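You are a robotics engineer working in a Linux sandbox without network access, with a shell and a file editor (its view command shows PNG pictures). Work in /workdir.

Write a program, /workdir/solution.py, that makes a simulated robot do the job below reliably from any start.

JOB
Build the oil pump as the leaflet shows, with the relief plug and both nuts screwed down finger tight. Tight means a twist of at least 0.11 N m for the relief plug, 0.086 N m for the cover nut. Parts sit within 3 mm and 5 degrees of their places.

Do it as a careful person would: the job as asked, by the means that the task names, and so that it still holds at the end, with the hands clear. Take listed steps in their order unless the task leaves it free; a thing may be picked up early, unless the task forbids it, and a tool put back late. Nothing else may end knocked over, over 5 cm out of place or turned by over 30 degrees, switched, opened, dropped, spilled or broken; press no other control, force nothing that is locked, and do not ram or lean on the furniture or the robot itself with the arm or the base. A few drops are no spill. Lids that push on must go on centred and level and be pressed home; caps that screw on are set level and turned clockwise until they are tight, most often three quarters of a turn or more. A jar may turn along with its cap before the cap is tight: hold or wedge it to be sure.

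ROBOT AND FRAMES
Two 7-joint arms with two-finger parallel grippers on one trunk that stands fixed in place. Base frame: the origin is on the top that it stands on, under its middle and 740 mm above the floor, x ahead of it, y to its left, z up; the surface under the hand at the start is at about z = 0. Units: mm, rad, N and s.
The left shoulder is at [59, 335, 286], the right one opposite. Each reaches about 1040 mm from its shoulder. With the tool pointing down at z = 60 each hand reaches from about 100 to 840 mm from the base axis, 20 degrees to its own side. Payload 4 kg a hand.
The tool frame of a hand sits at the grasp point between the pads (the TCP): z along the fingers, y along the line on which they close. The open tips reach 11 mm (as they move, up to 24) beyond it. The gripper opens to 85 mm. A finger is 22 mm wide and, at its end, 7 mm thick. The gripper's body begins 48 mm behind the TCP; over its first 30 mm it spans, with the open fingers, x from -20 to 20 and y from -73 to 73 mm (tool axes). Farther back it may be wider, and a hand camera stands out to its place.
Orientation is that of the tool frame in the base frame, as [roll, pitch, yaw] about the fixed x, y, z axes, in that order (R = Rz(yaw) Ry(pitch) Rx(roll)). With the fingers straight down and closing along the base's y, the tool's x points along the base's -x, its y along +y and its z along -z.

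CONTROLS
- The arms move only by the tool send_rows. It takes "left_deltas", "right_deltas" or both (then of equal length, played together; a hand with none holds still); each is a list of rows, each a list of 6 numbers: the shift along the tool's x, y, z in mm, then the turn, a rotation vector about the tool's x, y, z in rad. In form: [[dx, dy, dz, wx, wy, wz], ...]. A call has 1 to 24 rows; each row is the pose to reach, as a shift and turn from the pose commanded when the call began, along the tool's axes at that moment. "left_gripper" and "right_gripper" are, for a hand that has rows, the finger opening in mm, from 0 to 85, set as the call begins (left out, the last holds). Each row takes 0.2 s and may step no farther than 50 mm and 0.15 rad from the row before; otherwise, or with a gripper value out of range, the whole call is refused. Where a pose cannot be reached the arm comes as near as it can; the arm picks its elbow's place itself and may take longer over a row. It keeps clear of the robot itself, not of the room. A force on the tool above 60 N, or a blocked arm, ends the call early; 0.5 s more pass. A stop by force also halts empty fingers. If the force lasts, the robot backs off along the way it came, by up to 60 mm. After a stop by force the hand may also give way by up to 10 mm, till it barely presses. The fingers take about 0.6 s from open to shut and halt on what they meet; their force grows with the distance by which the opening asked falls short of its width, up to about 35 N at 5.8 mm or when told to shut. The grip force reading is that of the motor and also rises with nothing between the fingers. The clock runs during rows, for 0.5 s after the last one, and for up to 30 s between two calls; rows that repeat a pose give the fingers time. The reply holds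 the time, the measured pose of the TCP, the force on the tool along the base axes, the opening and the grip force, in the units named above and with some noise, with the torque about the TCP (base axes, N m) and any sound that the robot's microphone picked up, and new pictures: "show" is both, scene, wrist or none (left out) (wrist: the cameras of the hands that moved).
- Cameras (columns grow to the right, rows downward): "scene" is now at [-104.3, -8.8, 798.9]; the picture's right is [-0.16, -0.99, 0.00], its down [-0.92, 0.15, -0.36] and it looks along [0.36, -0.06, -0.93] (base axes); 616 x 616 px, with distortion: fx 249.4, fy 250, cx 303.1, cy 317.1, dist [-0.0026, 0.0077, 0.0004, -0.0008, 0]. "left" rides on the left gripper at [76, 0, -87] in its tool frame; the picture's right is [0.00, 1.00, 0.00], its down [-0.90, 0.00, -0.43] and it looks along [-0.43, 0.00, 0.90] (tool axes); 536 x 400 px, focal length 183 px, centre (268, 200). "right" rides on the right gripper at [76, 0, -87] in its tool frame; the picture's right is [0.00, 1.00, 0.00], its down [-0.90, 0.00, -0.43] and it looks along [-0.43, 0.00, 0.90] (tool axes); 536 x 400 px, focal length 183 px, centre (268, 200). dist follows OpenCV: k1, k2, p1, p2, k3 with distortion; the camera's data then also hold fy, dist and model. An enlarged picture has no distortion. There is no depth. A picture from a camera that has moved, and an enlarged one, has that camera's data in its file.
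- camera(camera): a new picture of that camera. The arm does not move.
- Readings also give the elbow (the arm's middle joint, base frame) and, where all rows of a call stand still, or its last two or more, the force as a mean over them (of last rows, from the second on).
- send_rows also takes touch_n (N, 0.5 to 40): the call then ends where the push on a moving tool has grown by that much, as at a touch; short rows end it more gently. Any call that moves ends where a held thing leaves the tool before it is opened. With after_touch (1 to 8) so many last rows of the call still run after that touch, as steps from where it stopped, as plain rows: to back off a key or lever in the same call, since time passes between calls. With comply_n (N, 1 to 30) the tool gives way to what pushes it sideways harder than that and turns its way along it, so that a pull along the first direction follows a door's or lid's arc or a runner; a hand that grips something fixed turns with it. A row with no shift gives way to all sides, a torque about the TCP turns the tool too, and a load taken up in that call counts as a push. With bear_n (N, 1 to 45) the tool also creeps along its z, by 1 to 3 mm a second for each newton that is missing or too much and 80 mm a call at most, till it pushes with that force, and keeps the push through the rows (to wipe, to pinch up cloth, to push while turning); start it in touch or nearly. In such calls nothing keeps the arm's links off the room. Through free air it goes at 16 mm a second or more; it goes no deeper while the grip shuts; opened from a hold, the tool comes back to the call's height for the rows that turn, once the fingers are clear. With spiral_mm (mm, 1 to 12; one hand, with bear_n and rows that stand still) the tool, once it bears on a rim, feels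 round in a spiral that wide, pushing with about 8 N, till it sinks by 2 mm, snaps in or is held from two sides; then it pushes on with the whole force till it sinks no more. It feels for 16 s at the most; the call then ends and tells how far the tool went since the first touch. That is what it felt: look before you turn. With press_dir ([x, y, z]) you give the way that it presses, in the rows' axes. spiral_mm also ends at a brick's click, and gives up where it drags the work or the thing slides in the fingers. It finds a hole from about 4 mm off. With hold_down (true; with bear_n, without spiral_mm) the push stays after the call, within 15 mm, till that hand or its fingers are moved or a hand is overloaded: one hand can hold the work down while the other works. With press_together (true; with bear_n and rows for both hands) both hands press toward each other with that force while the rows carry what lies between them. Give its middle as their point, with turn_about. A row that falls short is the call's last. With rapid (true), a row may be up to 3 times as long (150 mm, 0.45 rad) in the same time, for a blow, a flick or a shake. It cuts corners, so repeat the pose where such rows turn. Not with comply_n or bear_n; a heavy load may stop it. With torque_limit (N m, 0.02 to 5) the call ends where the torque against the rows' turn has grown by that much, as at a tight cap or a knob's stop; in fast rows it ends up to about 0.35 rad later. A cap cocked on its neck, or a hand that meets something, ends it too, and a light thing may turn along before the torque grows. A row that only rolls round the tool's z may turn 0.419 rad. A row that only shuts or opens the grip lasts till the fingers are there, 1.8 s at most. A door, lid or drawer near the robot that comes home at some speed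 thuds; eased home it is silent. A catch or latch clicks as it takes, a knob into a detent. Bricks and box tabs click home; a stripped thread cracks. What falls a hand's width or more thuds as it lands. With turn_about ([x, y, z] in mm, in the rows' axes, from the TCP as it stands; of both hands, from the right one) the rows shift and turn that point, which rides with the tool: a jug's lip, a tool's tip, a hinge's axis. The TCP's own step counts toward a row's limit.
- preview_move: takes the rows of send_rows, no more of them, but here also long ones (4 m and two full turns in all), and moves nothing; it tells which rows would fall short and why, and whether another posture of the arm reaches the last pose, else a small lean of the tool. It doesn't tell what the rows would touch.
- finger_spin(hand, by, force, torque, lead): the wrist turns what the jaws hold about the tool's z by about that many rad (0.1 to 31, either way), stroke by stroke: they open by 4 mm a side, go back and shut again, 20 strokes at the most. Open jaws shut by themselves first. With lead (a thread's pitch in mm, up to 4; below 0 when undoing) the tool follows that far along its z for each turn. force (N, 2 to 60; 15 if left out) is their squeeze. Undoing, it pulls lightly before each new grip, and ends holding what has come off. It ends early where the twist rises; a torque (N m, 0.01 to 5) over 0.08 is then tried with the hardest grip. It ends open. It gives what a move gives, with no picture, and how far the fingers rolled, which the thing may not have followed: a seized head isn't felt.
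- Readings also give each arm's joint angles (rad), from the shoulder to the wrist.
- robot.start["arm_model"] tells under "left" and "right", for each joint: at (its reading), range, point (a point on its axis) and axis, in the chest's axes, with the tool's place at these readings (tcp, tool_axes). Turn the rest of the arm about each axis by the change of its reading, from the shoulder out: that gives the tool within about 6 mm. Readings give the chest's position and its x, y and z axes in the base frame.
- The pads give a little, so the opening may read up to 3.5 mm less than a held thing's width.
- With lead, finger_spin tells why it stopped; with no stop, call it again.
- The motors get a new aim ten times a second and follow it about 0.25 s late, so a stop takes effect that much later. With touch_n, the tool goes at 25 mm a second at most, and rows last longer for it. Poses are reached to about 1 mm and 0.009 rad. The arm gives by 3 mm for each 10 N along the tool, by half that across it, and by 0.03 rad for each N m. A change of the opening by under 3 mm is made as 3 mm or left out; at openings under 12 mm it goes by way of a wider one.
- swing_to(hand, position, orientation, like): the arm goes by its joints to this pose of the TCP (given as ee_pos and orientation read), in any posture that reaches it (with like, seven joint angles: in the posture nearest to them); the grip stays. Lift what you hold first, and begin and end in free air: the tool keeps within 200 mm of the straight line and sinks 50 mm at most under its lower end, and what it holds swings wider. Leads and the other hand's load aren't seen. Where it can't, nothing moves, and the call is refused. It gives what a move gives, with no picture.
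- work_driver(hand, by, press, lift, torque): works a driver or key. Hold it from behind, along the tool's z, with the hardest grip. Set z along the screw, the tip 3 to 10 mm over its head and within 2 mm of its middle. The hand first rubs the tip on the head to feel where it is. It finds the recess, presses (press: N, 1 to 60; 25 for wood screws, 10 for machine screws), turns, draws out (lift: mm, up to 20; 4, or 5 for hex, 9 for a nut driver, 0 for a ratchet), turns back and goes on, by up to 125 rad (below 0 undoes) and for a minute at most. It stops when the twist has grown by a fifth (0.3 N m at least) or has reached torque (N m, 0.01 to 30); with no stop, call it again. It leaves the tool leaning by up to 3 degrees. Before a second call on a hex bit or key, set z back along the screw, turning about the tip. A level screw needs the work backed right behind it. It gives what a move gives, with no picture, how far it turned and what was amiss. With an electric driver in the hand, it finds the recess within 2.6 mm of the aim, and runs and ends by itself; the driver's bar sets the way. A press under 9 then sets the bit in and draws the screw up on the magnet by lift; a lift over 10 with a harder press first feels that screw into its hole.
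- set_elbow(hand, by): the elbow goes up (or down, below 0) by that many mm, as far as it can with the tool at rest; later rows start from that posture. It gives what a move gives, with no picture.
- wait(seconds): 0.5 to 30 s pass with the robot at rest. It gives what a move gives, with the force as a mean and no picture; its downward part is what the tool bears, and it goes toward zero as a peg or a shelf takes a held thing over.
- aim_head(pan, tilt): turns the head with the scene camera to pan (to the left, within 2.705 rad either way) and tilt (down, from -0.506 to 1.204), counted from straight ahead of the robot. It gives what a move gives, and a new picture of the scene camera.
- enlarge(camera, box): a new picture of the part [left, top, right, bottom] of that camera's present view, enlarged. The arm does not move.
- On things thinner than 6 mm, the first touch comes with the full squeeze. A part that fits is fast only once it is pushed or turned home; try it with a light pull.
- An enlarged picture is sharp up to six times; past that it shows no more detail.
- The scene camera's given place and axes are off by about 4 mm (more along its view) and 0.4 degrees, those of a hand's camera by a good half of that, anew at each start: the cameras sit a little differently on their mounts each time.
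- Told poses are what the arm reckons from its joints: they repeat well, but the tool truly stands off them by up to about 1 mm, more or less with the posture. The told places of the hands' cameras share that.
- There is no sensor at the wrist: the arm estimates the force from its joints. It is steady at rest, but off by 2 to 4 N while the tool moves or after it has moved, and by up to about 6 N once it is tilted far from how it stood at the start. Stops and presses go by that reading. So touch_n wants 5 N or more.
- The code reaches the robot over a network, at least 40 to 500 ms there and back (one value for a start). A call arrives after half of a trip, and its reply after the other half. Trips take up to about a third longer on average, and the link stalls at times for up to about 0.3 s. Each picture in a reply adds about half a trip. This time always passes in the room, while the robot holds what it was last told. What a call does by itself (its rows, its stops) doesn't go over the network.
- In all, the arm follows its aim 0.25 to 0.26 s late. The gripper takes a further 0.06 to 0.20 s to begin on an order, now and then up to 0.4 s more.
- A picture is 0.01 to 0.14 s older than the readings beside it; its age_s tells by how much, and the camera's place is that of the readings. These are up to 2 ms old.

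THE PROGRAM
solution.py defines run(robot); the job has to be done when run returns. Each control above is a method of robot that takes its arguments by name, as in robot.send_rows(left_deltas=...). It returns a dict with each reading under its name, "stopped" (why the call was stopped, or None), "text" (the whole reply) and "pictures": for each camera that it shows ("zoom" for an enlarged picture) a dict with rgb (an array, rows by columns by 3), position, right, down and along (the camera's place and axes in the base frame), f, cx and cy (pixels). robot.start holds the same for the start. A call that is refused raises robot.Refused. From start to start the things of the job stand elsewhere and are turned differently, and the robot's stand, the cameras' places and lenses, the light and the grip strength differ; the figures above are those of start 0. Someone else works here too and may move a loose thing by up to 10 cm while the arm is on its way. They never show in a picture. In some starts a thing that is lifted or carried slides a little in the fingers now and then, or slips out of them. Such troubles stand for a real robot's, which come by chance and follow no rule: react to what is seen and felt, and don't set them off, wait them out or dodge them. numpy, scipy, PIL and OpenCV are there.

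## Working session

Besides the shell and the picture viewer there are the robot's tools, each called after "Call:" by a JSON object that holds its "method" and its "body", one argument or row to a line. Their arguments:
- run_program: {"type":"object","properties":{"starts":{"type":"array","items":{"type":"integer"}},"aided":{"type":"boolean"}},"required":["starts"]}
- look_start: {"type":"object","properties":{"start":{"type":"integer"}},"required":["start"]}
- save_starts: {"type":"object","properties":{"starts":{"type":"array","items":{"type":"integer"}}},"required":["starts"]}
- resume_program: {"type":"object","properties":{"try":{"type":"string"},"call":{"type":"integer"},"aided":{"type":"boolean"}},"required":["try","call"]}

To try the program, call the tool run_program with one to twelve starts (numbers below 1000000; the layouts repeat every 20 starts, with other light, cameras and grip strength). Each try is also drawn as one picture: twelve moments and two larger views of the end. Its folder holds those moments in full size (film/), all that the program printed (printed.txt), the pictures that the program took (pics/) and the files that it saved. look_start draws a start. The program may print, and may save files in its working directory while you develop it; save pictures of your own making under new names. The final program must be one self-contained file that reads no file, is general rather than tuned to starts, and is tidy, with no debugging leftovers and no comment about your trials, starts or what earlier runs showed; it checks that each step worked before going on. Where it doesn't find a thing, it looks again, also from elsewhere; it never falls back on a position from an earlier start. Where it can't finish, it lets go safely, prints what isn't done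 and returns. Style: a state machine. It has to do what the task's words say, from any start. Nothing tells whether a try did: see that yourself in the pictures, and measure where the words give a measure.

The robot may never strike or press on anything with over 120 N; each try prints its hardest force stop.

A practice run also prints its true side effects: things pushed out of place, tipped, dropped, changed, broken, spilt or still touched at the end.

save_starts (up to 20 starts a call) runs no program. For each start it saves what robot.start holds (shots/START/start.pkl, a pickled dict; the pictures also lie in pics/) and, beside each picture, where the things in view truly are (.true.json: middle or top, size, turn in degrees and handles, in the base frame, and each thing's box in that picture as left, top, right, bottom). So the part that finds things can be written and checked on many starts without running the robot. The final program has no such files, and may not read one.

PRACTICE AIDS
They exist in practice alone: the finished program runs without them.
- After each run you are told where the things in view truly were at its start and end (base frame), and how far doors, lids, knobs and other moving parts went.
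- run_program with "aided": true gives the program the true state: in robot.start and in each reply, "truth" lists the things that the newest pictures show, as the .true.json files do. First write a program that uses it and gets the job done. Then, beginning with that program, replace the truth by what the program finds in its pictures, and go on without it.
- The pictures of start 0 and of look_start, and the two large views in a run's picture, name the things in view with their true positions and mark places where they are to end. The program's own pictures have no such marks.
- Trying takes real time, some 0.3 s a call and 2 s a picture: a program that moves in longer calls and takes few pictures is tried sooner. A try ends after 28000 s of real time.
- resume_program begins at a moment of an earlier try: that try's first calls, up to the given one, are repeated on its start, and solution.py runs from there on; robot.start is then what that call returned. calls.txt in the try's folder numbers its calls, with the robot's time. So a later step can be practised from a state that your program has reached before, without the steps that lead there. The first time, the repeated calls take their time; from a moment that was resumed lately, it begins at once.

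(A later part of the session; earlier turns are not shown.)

View /workdir/dev/v.png

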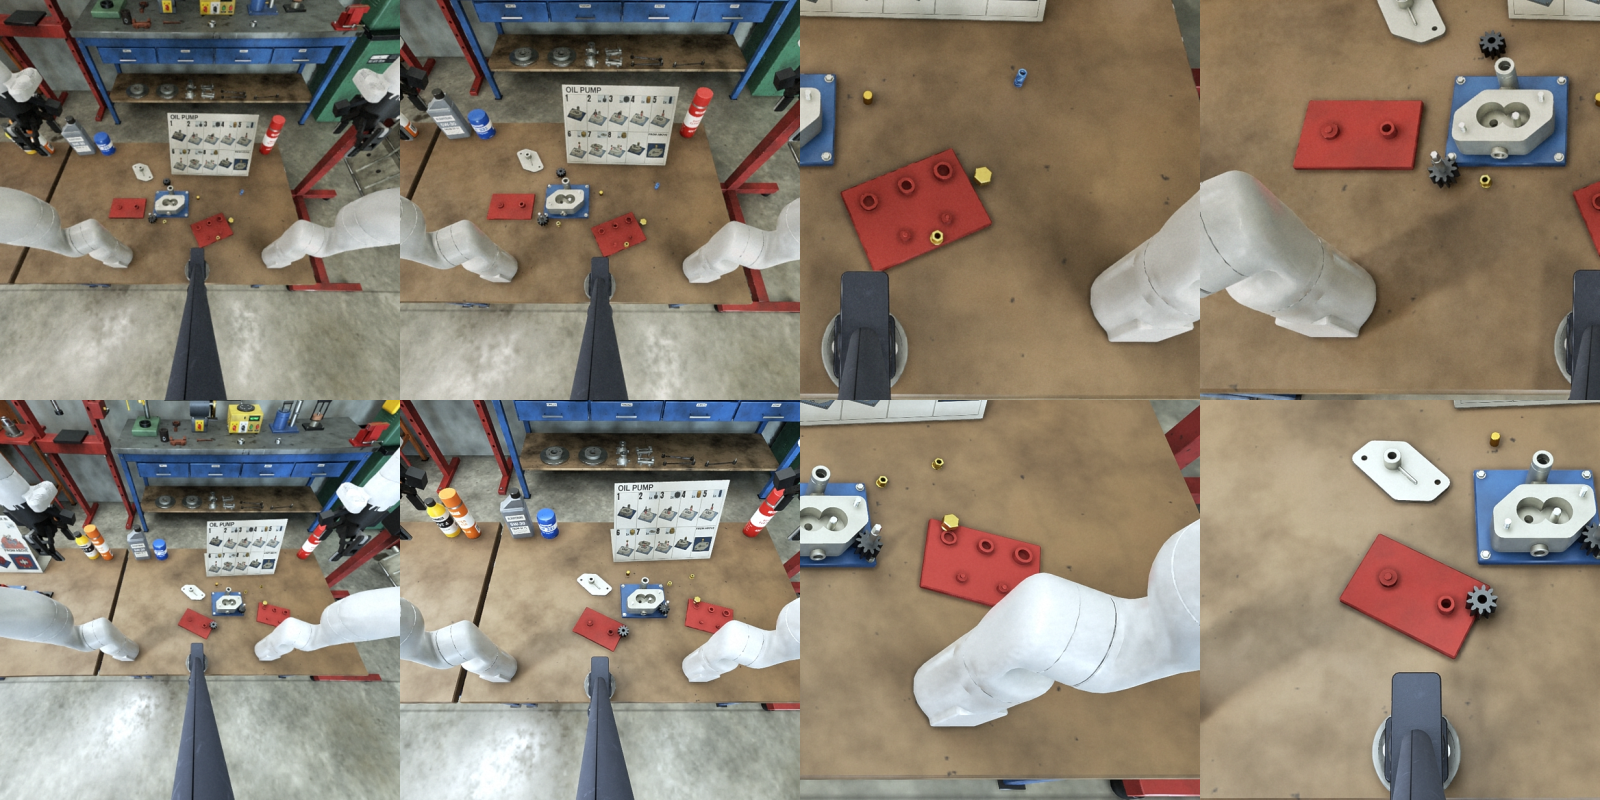

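```bash
cd /workdir && ls && ls dev src runs && cat src/00_head.py src/10_geom.py src/20_shapes.py
```

```text
dev
pics
runs
shots
solution.py
src
start0
dev:
all.png
build.sh
c1.py
common3.py
d1.py
dims.py
e1.py
e2.py
e3.py
e4.py
e5.py
e6.py
e7.py
e8.py
e9.py
leaf.png
lib0.py
mont.py
tri.py
v.png
v2.png

runs:
002_start0
003_start0
004_start0
005_start0
006_start0
007_start0
008_start0
009_start0
010_start0
011_start0
012_start0
013_start16
013_start2

src:
00_head.py
10_geom.py
20_shapes.py
25_things.py
30_view.py
50_hand.py
"""Builds the oil pump: drive gear, idler gear, plunger, spring, plug, cover, two nuts.

Things are found by colour and then measured by fitting their known shapes to the edges in
several pictures. Units are mm, rad and N; a pose is a 4 x 4 matrix.
"""
import itertools
import re
from dataclasses import dataclass, field

import cv2
import numpy as np
from scipy.spatial.transform import Rotation

# ----------------------------------------------------------------------------- geometry

UP = np.array([0.0, 0.0, 1.0])
TURN = 2 * np.pi


def unit(v):
    v = np.asarray(v, float)
    return v / (np.linalg.norm(v, axis=-1, keepdims=True) + 1e-12)


def rot(vector):
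    return cv2.Rodrigues(np.asarray(vector, float))[0]


def rotvec(matrix):
    return Rotation.from_matrix(matrix).as_rotvec()


def pose(position=(0, 0, 0), rotation=None):
    out = np.eye(4)
    out[:3, 3] = position
    if rotation is not None:
        out[:3, :3] = rotation
    return out


def inverse(T):
    return pose(-T[:3, :3].T @ T[:3, 3], T[:3, :3].T)


def apply(T, points):
    return np.asarray(points, float) @ T[:3, :3].T + T[:3, 3]


def nudge(T, six):
    """T shifted by six[:3] and turned by six[3:] about its origin, in the outer axes."""
    return pose(T[:3, 3] + six[:3], rot(six[3:]) @ T[:3, :3])


def about(point, vector):
    """The motion that turns about a point."""
    R = rot(vector)
    return pose(point - R @ point, R)


def shifted(T, offset):
    return pose(T[:3, 3] + offset, T[:3, :3])


def heading(v):
    return float(np.arctan2(v[1], v[0]))


def level(angle):
    return np.array([np.cos(angle), np.sin(angle), 0.0])


def wrap(angle, period=TURN):
    return (angle + period / 2) % period - period / 2


def angle_between(a, b):
    return float(np.arccos(np.clip(unit(a) @ unit(b), -1, 1)))


def swing(a, b):
    """The shortest turn that takes direction a to direction b, as a rotation vector."""
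    return unit(np.cross(a, b)) * angle_between(a, b)


def spread(a, b):
    """Distance in the plane of the bench."""
    return float(np.linalg.norm(np.asarray(a)[:2] - np.asarray(b)[:2]))


# ----------------------------------------------------------------------------- shapes

def regular(corners):
    """A regular polygon with its flats at distance 1 and a corner on the x axis."""
    a = np.arange(corners) * TURN / corners
    return np.c_[np.cos(a), np.sin(a)] / np.cos(np.pi / corners)


def rectangle(half_x, half_y):
    return np.array([[half_x, half_y], [-half_x, half_y], [-half_x, -half_y], [half_x, -half_y]], float)


def rounded(centres, radius):
    points = np.concatenate([np.asarray(c) + radius * regular(48) for c in centres])
    return cv2.convexHull(points.astype(np.float32))[:, 0].astype(float)


def toothed(flank, teeth):
    tooth = np.array([(x, -y) for x, y in flank] + list(flank[::-1]))
    return np.concatenate([tooth @ rot(UP * TURN * k / teeth)[:2, :2].T for k in range(teeth)])


class Prism:
    """An outline (None: the unit circle) drawn up along z through a profile of (z, scale)."""

    def __init__(self, outline, profile, at=(0, 0), hole=False, drawn=True):
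        self.round = outline is None
        self.outline = regular(72) * np.cos(np.pi / 72) if self.round else np.asarray(outline, float)
        self.z, self.scale = np.array(profile, float).T
        self.at, self.hole, self.drawn = np.array(at, float), hole, drawn
        dense = np.concatenate([np.linspace(a, b, 40, endpoint=False) for a, b in self.sides()])
        angles = np.arctan2(dense[:, 1], dense[:, 0])
        self.reach = np.interp(np.linspace(-np.pi, np.pi, 1441), angles, np.hypot(*dense.T), period=TURN)

    def sides(self):
        return zip(self.outline, np.roll(self.outline, -1, 0))

    def contains(self, points):
        out = np.zeros(len(points), bool)
        near = np.flatnonzero((points[:, 2] > self.z[0]) & (points[:, 2] < self.z[-1]))
        x, y = (points[near, :2] - self.at).T
        limit = np.interp(points[near, 2], self.z, self.scale)
        if not self.round:
            limit = limit * self.reach[np.rint((np.arctan2(y, x) + np.pi) * 1440 / TURN).astype(int)]
        out[near] = x * x + y * y < limit * limit
        return out

    def ring(self, level_index):
        xy = self.at + self.outline * self.scale[level_index]
        return np.c_[xy, np.full(len(xy), self.z[level_index])]

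    def creases(self, gap):
        """Points and directions along its rings and upright corners."""
        points, along = [], []
        for k in range(len(self.z)):
            ring = self.ring(k)
            step = np.roll(ring, -1, 0) - ring
            ends = np.r_[0, np.cumsum(np.linalg.norm(step, axis=1))]
            count = max(12, int(ends[-1] / gap))
            s = (np.arange(count) + 0.5) * ends[-1] / count
            i = np.searchsorted(ends, s) - 1
            points.append(ring[i] + unit(step[i]) * (s - ends[i])[:, None])
            along.append(unit(step[i]))
        step = unit(np.roll(self.outline, -1, 0) - self.outline)
        sharp = np.sum(step * np.roll(step, 1, 0), axis=1) < 0.6
        for k in range(len(self.z) - 1):
            for a, b in zip(self.ring(k)[sharp], self.ring(k + 1)[sharp]):
                points.append(line_points(a, b, gap))
                along.append(np.tile(unit(b - a), (len(points[-1]), 1)))
        return np.concatenate(points), np.concatenate(along)

    def limbs(self, eye, gap):
        """Points and directions along the two lines where a round side turns away from the eye."""
        to_eye = eye[:2] - self.at
        points, along = [np.zeros((0, 3))], [np.zeros((0, 3))]
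        for k in range(len(self.z) - 1):
            if self.scale[k] >= np.hypot(*to_eye):
                continue
            for side in (-1, 1):
                out = level(heading(to_eye) + side * np.arccos(self.scale[k] / np.hypot(*to_eye)))[:2]
                a, b = (np.r_[self.at + out * self.scale[j], self.z[j]] for j in (k, k + 1))
                points.append(line_points(a, b, gap))
                along.append(np.tile(unit(b - a), (len(points[-1]), 1)))
        return np.concatenate(points), np.concatenate(along)


def line_points(a, b, gap):
    count = int(np.linalg.norm(b - a) / gap)
    return a + (b - a) * ((np.arange(count) + 0.5) / max(count, 1))[:, None]


class Shape:
    """A rigid thing made of prisms; a later prism adds to or cuts from the earlier ones."""

    def __init__(self, prisms, gap=1.0):
        self.prisms, self.gap = prisms, gap
        points, along = map(np.concatenate, zip(*[p.creases(gap) for p in prisms if p.drawn]))
        a = unit(np.cross(along, [0.31, 0.17, 0.93]))
        b = np.cross(along, a)
        angles = np.arange(24) * TURN / 24
        filled = np.mean([self.contains(points + 0.25 * (a * np.cos(t) + b * np.sin(t))) for t in angles], axis=0)
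        keep = (filled > 0.03) & (filled < 0.97) & (abs(filled - 0.5) > 0.06)
        self.points, self.along = points[keep], along[keep]
        self.corners = np.concatenate([p.ring(k) for p in prisms if not p.hole for k in range(len(p.z))])
        self.low, self.high = self.corners.min(0), self.corners.max(0)
        self.middle = (self.low + self.high) / 2
        self.radius = float(np.linalg.norm(self.corners - self.middle, axis=1).max())

    def contains(self, points):
        out = np.zeros(len(points), bool)
        for prism in self.prisms:
            out[prism.contains(points)] = not prism.hole
        return out

    def hides(self, points, eye):
        """Which points it hides from the eye; all in its own frame."""
        depths = np.geomspace(0.5, 2 * self.radius + np.linalg.norm(points - self.middle, axis=1).max(), 28)
        rays = points[:, None] + unit(eye - points)[:, None] * depths[:, None]
        near = np.all((rays > self.low) & (rays < self.high), axis=2)
        hit = np.zeros(near.shape, bool)
        hit[near] = self.contains(rays[near])
        return hit.any(1)

    def edges(self, eye):
        """The points and directions of the edges that show from the eye; all in its own frame."""
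        limbs = [p.limbs(eye, self.gap) for p in self.prisms if p.round and p.drawn and not p.hole]
        points = np.concatenate([self.points] + [p for p, _ in limbs])
        along = np.concatenate([self.along] + [t for _, t in limbs])
        keep = ~self.hides(points + 0.05 * unit(eye - points), eye)
        return points[keep], along[keep]
```

```bash
cd /workdir && cat src/25_things.py src/30_view.py src/50_hand.py dev/c1.py dev/build.sh
```

```text
def cylinder(radius, z0, z1, at=(0, 0), **options):
    return Prism(None, [(z0, radius), (z1, radius)], at, **options)


def slab(half_x, half_y, height, at=(0, 0)):
    return Prism(rectangle(half_x, half_y), [(0, 1), (height - 1, 1), (height, 0.988)], at)


HEXAGON = regular(6)
TEETH = toothed([(12.75, 2.25), (14.2, 2.5), (15.7, 2.6), (17.2, 2.23), (18.6, 1.59), (19.95, 0.6)], 10)
PITCH = TURN / 10
FLANGE = rounded([(s * x, s * y) for s in (1, -1) for x, y in ((55.6, 27.6), (55.6, 1.4), (25, -27.6))], 12.5)

# The pump's frame lies on the bench: x from the drive gear to the idler, y toward the relief tower.
DRIVE_AT, IDLER_AT, TOWER_AT, STUDS_AT = (-17, 0), (17, 0), (0, 66), ((52, 24), (-52, -24))
PLATE_TOP, BODY_TOP, TOWER_TOP, STUD_TOP = 12.0, 57.0, 79.0, 73.0
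PLATE = slab(85.1, 72, PLATE_TOP, (0, 19))
PUMP = Shape([PLATE,
              Prism(FLANGE, [(PLATE_TOP, 1), (BODY_TOP, 1)]),
              cylinder(20.3, 32, BODY_TOP, DRIVE_AT, hole=True),
              cylinder(20.3, 32, BODY_TOP, IDLER_AT, hole=True),
              cylinder(6.15, 18, 32, DRIVE_AT, hole=True),
              Prism(None, [(31, 5.95), (54.7, 5.95), (55.5, 5.15)], IDLER_AT),
              *[cylinder(4, 40, STUD_TOP, at) for at in STUDS_AT],
              cylinder(14, PLATE_TOP, TOWER_TOP, TOWER_AT),
              cylinder(8.3, 68, TOWER_TOP, TOWER_AT, hole=True),
              cylinder(7.3, 18, 68, TOWER_AT, hole=True, drawn=False),
              Prism(rectangle(11, 8), [(PLATE_TOP, 1), (44, 1)], (0, 46), drawn=False),
              Prism(rectangle(12, 5), [(20, 1), (46, 1)], (0, -44), drawn=False),
              *[cylinder(7, PLATE_TOP, 19, (x, y), drawn=False) for x in (-76, 76) for y in (-44, 82)]], gap=2.0)


# ----------------------------------------------------------------------------- pictures

def camera_pose(picture):
    u, _, v = np.linalg.svd(np.c_[picture["right"], picture["down"], picture["along"]])
    return pose(picture["position"], u @ v)


class View:
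    """A picture without distortion, with the place of its camera."""

    def __init__(self, picture, correction=np.eye(4)):
        self.rgb = np.ascontiguousarray(picture["rgb"])
        self.smooth = cv2.GaussianBlur(self.rgb.astype(np.float32), (0, 0), 0.9)
        self.f, self.centre = picture["f"], np.array([picture["cx"], picture["cy"]]) - 0.5
        self.size = np.array(self.rgb.shape[1::-1])
        self.told = camera_pose(picture)
        self.pose = self.told @ correction

    @property
    def eye(self):
        return self.pose[:3, 3]

    def project(self, points):
        local = (np.asarray(points, float) - self.eye) @ self.pose[:3, :3]
        return local[..., :2] / np.maximum(local[..., 2:], 1.0) * self.f + self.centre

    def pixel_size(self, point):
        return float((point - self.eye) @ self.pose[:3, 2]) / self.f

    def ray(self, pixels):
        local = (np.asarray(pixels, float) - self.centre) / self.f
        return unit(local @ self.pose[:3, :2].T + self.pose[:3, 2])

    def on_level(self, pixels, z):
        ray = self.ray(pixels)
        return self.eye + ray * (z - self.eye[2]) / ray[..., 2:]

    def within(self, pixels, margin=2):
        return np.all((pixels > margin) & (pixels < self.size - 1 - margin), axis=-1)


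def box_around(picture, camera, point, radius):
    """The box in a camera's whole picture that shows a ball, enlarged six times at the most."""
    local = apply(inverse(camera), point)
    size = np.array(picture["rgb"].shape[1::-1])
    centre = local[:2] / local[2] * picture["f"] + [picture["cx"], picture["cy"]]
    share = np.clip(2 * radius * picture["f"] * np.linalg.norm(local) / local[2] ** 2 / size[1], 1 / 6, 0.98)
    half = size * share / 2
    centre = np.clip(centre, half, size - half)
    return [int(v) for v in np.rint(np.r_[centre - half, centre + half])]


# ----------------------------------------------------------------------------- arms

UPPER_ARM, FOREARM, WRIST_BACK = 420.8, 314.4, 310.0
SPAN = (256.0, 705.0)  # the distances from shoulder to wrist that the elbow allows


def tip_reach(width):
    """How far the finger tips reach beyond the TCP at an opening."""
    return np.sqrt(57.5 ** 2 - (width / 2 - 5.7) ** 2) - 33.0


def downward(yaw):
    """The tool's axes with the fingers down and the camera on the side that yaw points to."""
    return np.c_[level(yaw), -level(yaw + np.pi / 2), -UP]


def between(A, B, count, extra_roll=0.0):
    """Poses from A to B, without A: a straight line, the shortest lean and a roll about the tool's z."""
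    lean = swing(A[:3, 2], B[:3, 2])
    roll = rotvec((rot(lean) @ A[:3, :3]).T @ B[:3, :3])[2] + extra_roll
    return [pose(A[:3, 3] + s * (B[:3, 3] - A[:3, 3]), rot(s * lean) @ A[:3, :3] @ rot(UP * s * roll))
            for s in np.arange(1, count + 1) / count]


def rows_needed(A, B, stride, extra_roll=0.0):
    last = between(A, B, 50, extra_roll)[0]
    turn = 50 * np.linalg.norm(rotvec(A[:3, :3].T @ last[:3, :3]))
    return int(max(np.linalg.norm(B[:3, 3] - A[:3, 3]) / stride, turn / 0.135)) + 1


class Hand:
    """One arm with its gripper and camera. It keeps track of the pose that it was last told."""

    def __init__(self, robot, side):
        self.robot, self.side = robot, side
        self.outward = 1 if side == "left" else -1
        self.read(robot.start)
        self.aim = self.at
        self.opening = self.width
        self.lens = robot.start["pictures"][side]
        self.mount = inverse(self.at) @ camera_pose(self.lens)
        self.correction = np.eye(4)
        model = robot.start["arm_model"][side]
        chest = np.array(robot.start["chest position"])
        self.shoulder = chest + model["point"][1]
        hinge, axis = np.array(model["axis"][5]), np.array(model["axis"][6])
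        tool = self.at[:3, :3]
        self.roll_sign = np.sign(axis @ tool[:, 2])
        self.roll_zero = self.joints[6] + self.roll_sign * heading(hinge @ tool)

    def read(self, reply):
        self.reply = reply
        self.at = pose(reply[f"{self.side}_ee_pos"],
                       Rotation.from_euler("xyz", reply[f"{self.side}_orientation"]).as_matrix())
        self.width = reply[f"{self.side}_width"]
        self.force = np.array(reply[f"{self.side}_ft_force"])
        self.joints = np.array(reply[f"{self.side}_joint angles"])
        self.elbow = np.array(reply[f"{self.side}_elbow"])

    def posture(self, T):
        """Distance from shoulder to wrist, the wrist's bend and roll, and the elbow, with the elbow up."""
        wrist = T[:3, 3] - WRIST_BACK * T[:3, 2]
        span = np.linalg.norm(wrist - self.shoulder)
        line = (wrist - self.shoulder) / span
        along = (span ** 2 + UPPER_ARM ** 2 - FOREARM ** 2) / (2 * span)
        out = np.sqrt(max(UPPER_ARM ** 2 - along ** 2, 0.0))
        elbow = self.shoulder + along * line + out * unit(UP - line * line[2])
        hinge = np.cross(wrist - elbow, T[:3, 2])
        roll = wrap(self.roll_zero - self.roll_sign * heading(hinge @ T[:3, :3]))
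        return span, angle_between(wrist - elbow, T[:3, 2]), roll, elbow

    def path(self, A, B, stride=45.0):
        """The poses of the rows from A to B, rolling the way round that the wrist allows."""
        rolls = np.unwrap([self.posture(T)[2] for T in [A] + between(A, B, 8)])
        if A is self.aim:
            rolls += TURN * np.round((self.joints[6] - rolls[0]) / TURN)
        extra = -self.roll_sign * TURN * np.round(rolls[-1] / TURN) if abs(rolls[-1]) > np.pi + 0.1 else 0.0
        return between(A, B, rows_needed(A, B, stride, extra), extra)

    def rows(self, poses):
        steps = [inverse(self.aim) @ T for T in poses]
        return [[float(v) for v in np.r_[S[:3, 3], rotvec(S[:3, :3])]] for S in steps]

    def send(self, poses, opening=None, **options):
        """One call. Returns why it ended early, or None."""
        options[f"{self.side}_deltas"] = self.rows(poses)
        if opening is not None:
            options[f"{self.side}_gripper"] = self.opening = float(np.clip(opening, 0, 85))
        self.read(self.robot.send_rows(**options))
        ended = self.reply["stopped"] or next((key for key in self.reply if "out of reach" in key), None)
        self.aim = self.at if ended or "bear_n" in options else poses[-1]
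        return ended

    def follow(self, poses, opening=None, rest=0, **options):
        poses = list(poses) + [poses[-1]] * rest
        size = int(np.ceil(len(poses) / np.ceil(len(poses) / 22)))
        for first in range(0, len(poses), size):
            ended = self.send(poses[first:first + size], opening, **options)
            if ended:
                return ended
        return None

    def move(self, T, stride=45.0, **options):
        return self.follow(self.path(self.aim, T, stride), **options)

    def set_fingers(self, opening):
        return self.send([self.aim], opening)

    def reaches(self, poses):
        """Whether the arm can go through these poses from where it is."""
        text = self.robot.preview_move(**{f"{self.side}_deltas": self.rows(poses)})["text"]
        return "fall short" not in text

    def swing_to(self, T, like):
        angles = Rotation.from_matrix(T[:3, :3]).as_euler("xyz")
        self.read(self.robot.swing_to(hand=self.side, position=T[:3, 3].tolist(), orientation=angles.tolist(),
                                      like=like))
        self.aim = self.at

    def look(self, point, radius):
        box = box_around(self.lens, self.at @ self.mount, point, radius)
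        return View(self.robot.enlarge(camera=self.side, box=box)["pictures"]["zoom"], self.correction)

    def tool_in(self, view):
        return view.told @ inverse(self.mount)


import pickle
def run(robot):
    H={s:Hand(robot,s) for s in('left','right')}; out={'start':{k:v for k,v in robot.start.items() if k!='pictures'},'mount':{s:H[s].mount for s in H}}
    for h in H.values():
        print(h.side,h.joints,np.round(h.posture(h.at)[:3],2),h.mount[:3,3].round(1))
        h.move(pose([*h.at[:2,3],400],h.aim[:3,:3]))
    def park(h):
        T=pose([300,h.outward*420,430],downward(-h.outward*np.pi/2))
        r=h.posture(T)[2]; h.swing_to(T,[-0.35,-0.1,0,1.4,0,1.8,float(r)]); print(h.side,'park',h.joints,h.elbow,np.round(h.posture(h.at)[:3],2))
    for h in sorted(H.values(),key=lambda h:-abs(h.at[1,3])): park(h)
    r=robot.aim_head(pan=0.0,tilt=1.1); lens=r['pictures']['scene']; cam=camera_pose(lens); out['scene']=lens; out['q']={s:(H[s].at,H[s].elbow) for s in H}
    tr={}
    for t in robot.start['truth']+r['truth']: tr[(t['name'],tuple(t['centre']))]=t
    out['truth']=list(tr.values())
    def z(p,rad): return robot.enlarge(camera='scene',box=box_around(lens,cam,np.array(p,float),rad))['pictures']['zoom']
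    out['wide']=z([330,0,0],800)
    parts=[t for t in tr.values() if t['name'].split()[-1] in('gear','plunger','spring','plug','nut','cover')]
    c=np.mean([t['centre'] for t in parts],0)
    out['tiles']=[z([x,c[1]+y,0],265) for x in(200,530) for y in(-230,230)]
    pickle.dump(out,open('survey.pkl','wb'))
#!/bin/bash
# build.sh [extra files]: all of src plus extras
cd /workdir; cat src/*.py "$@" > solution.py
```

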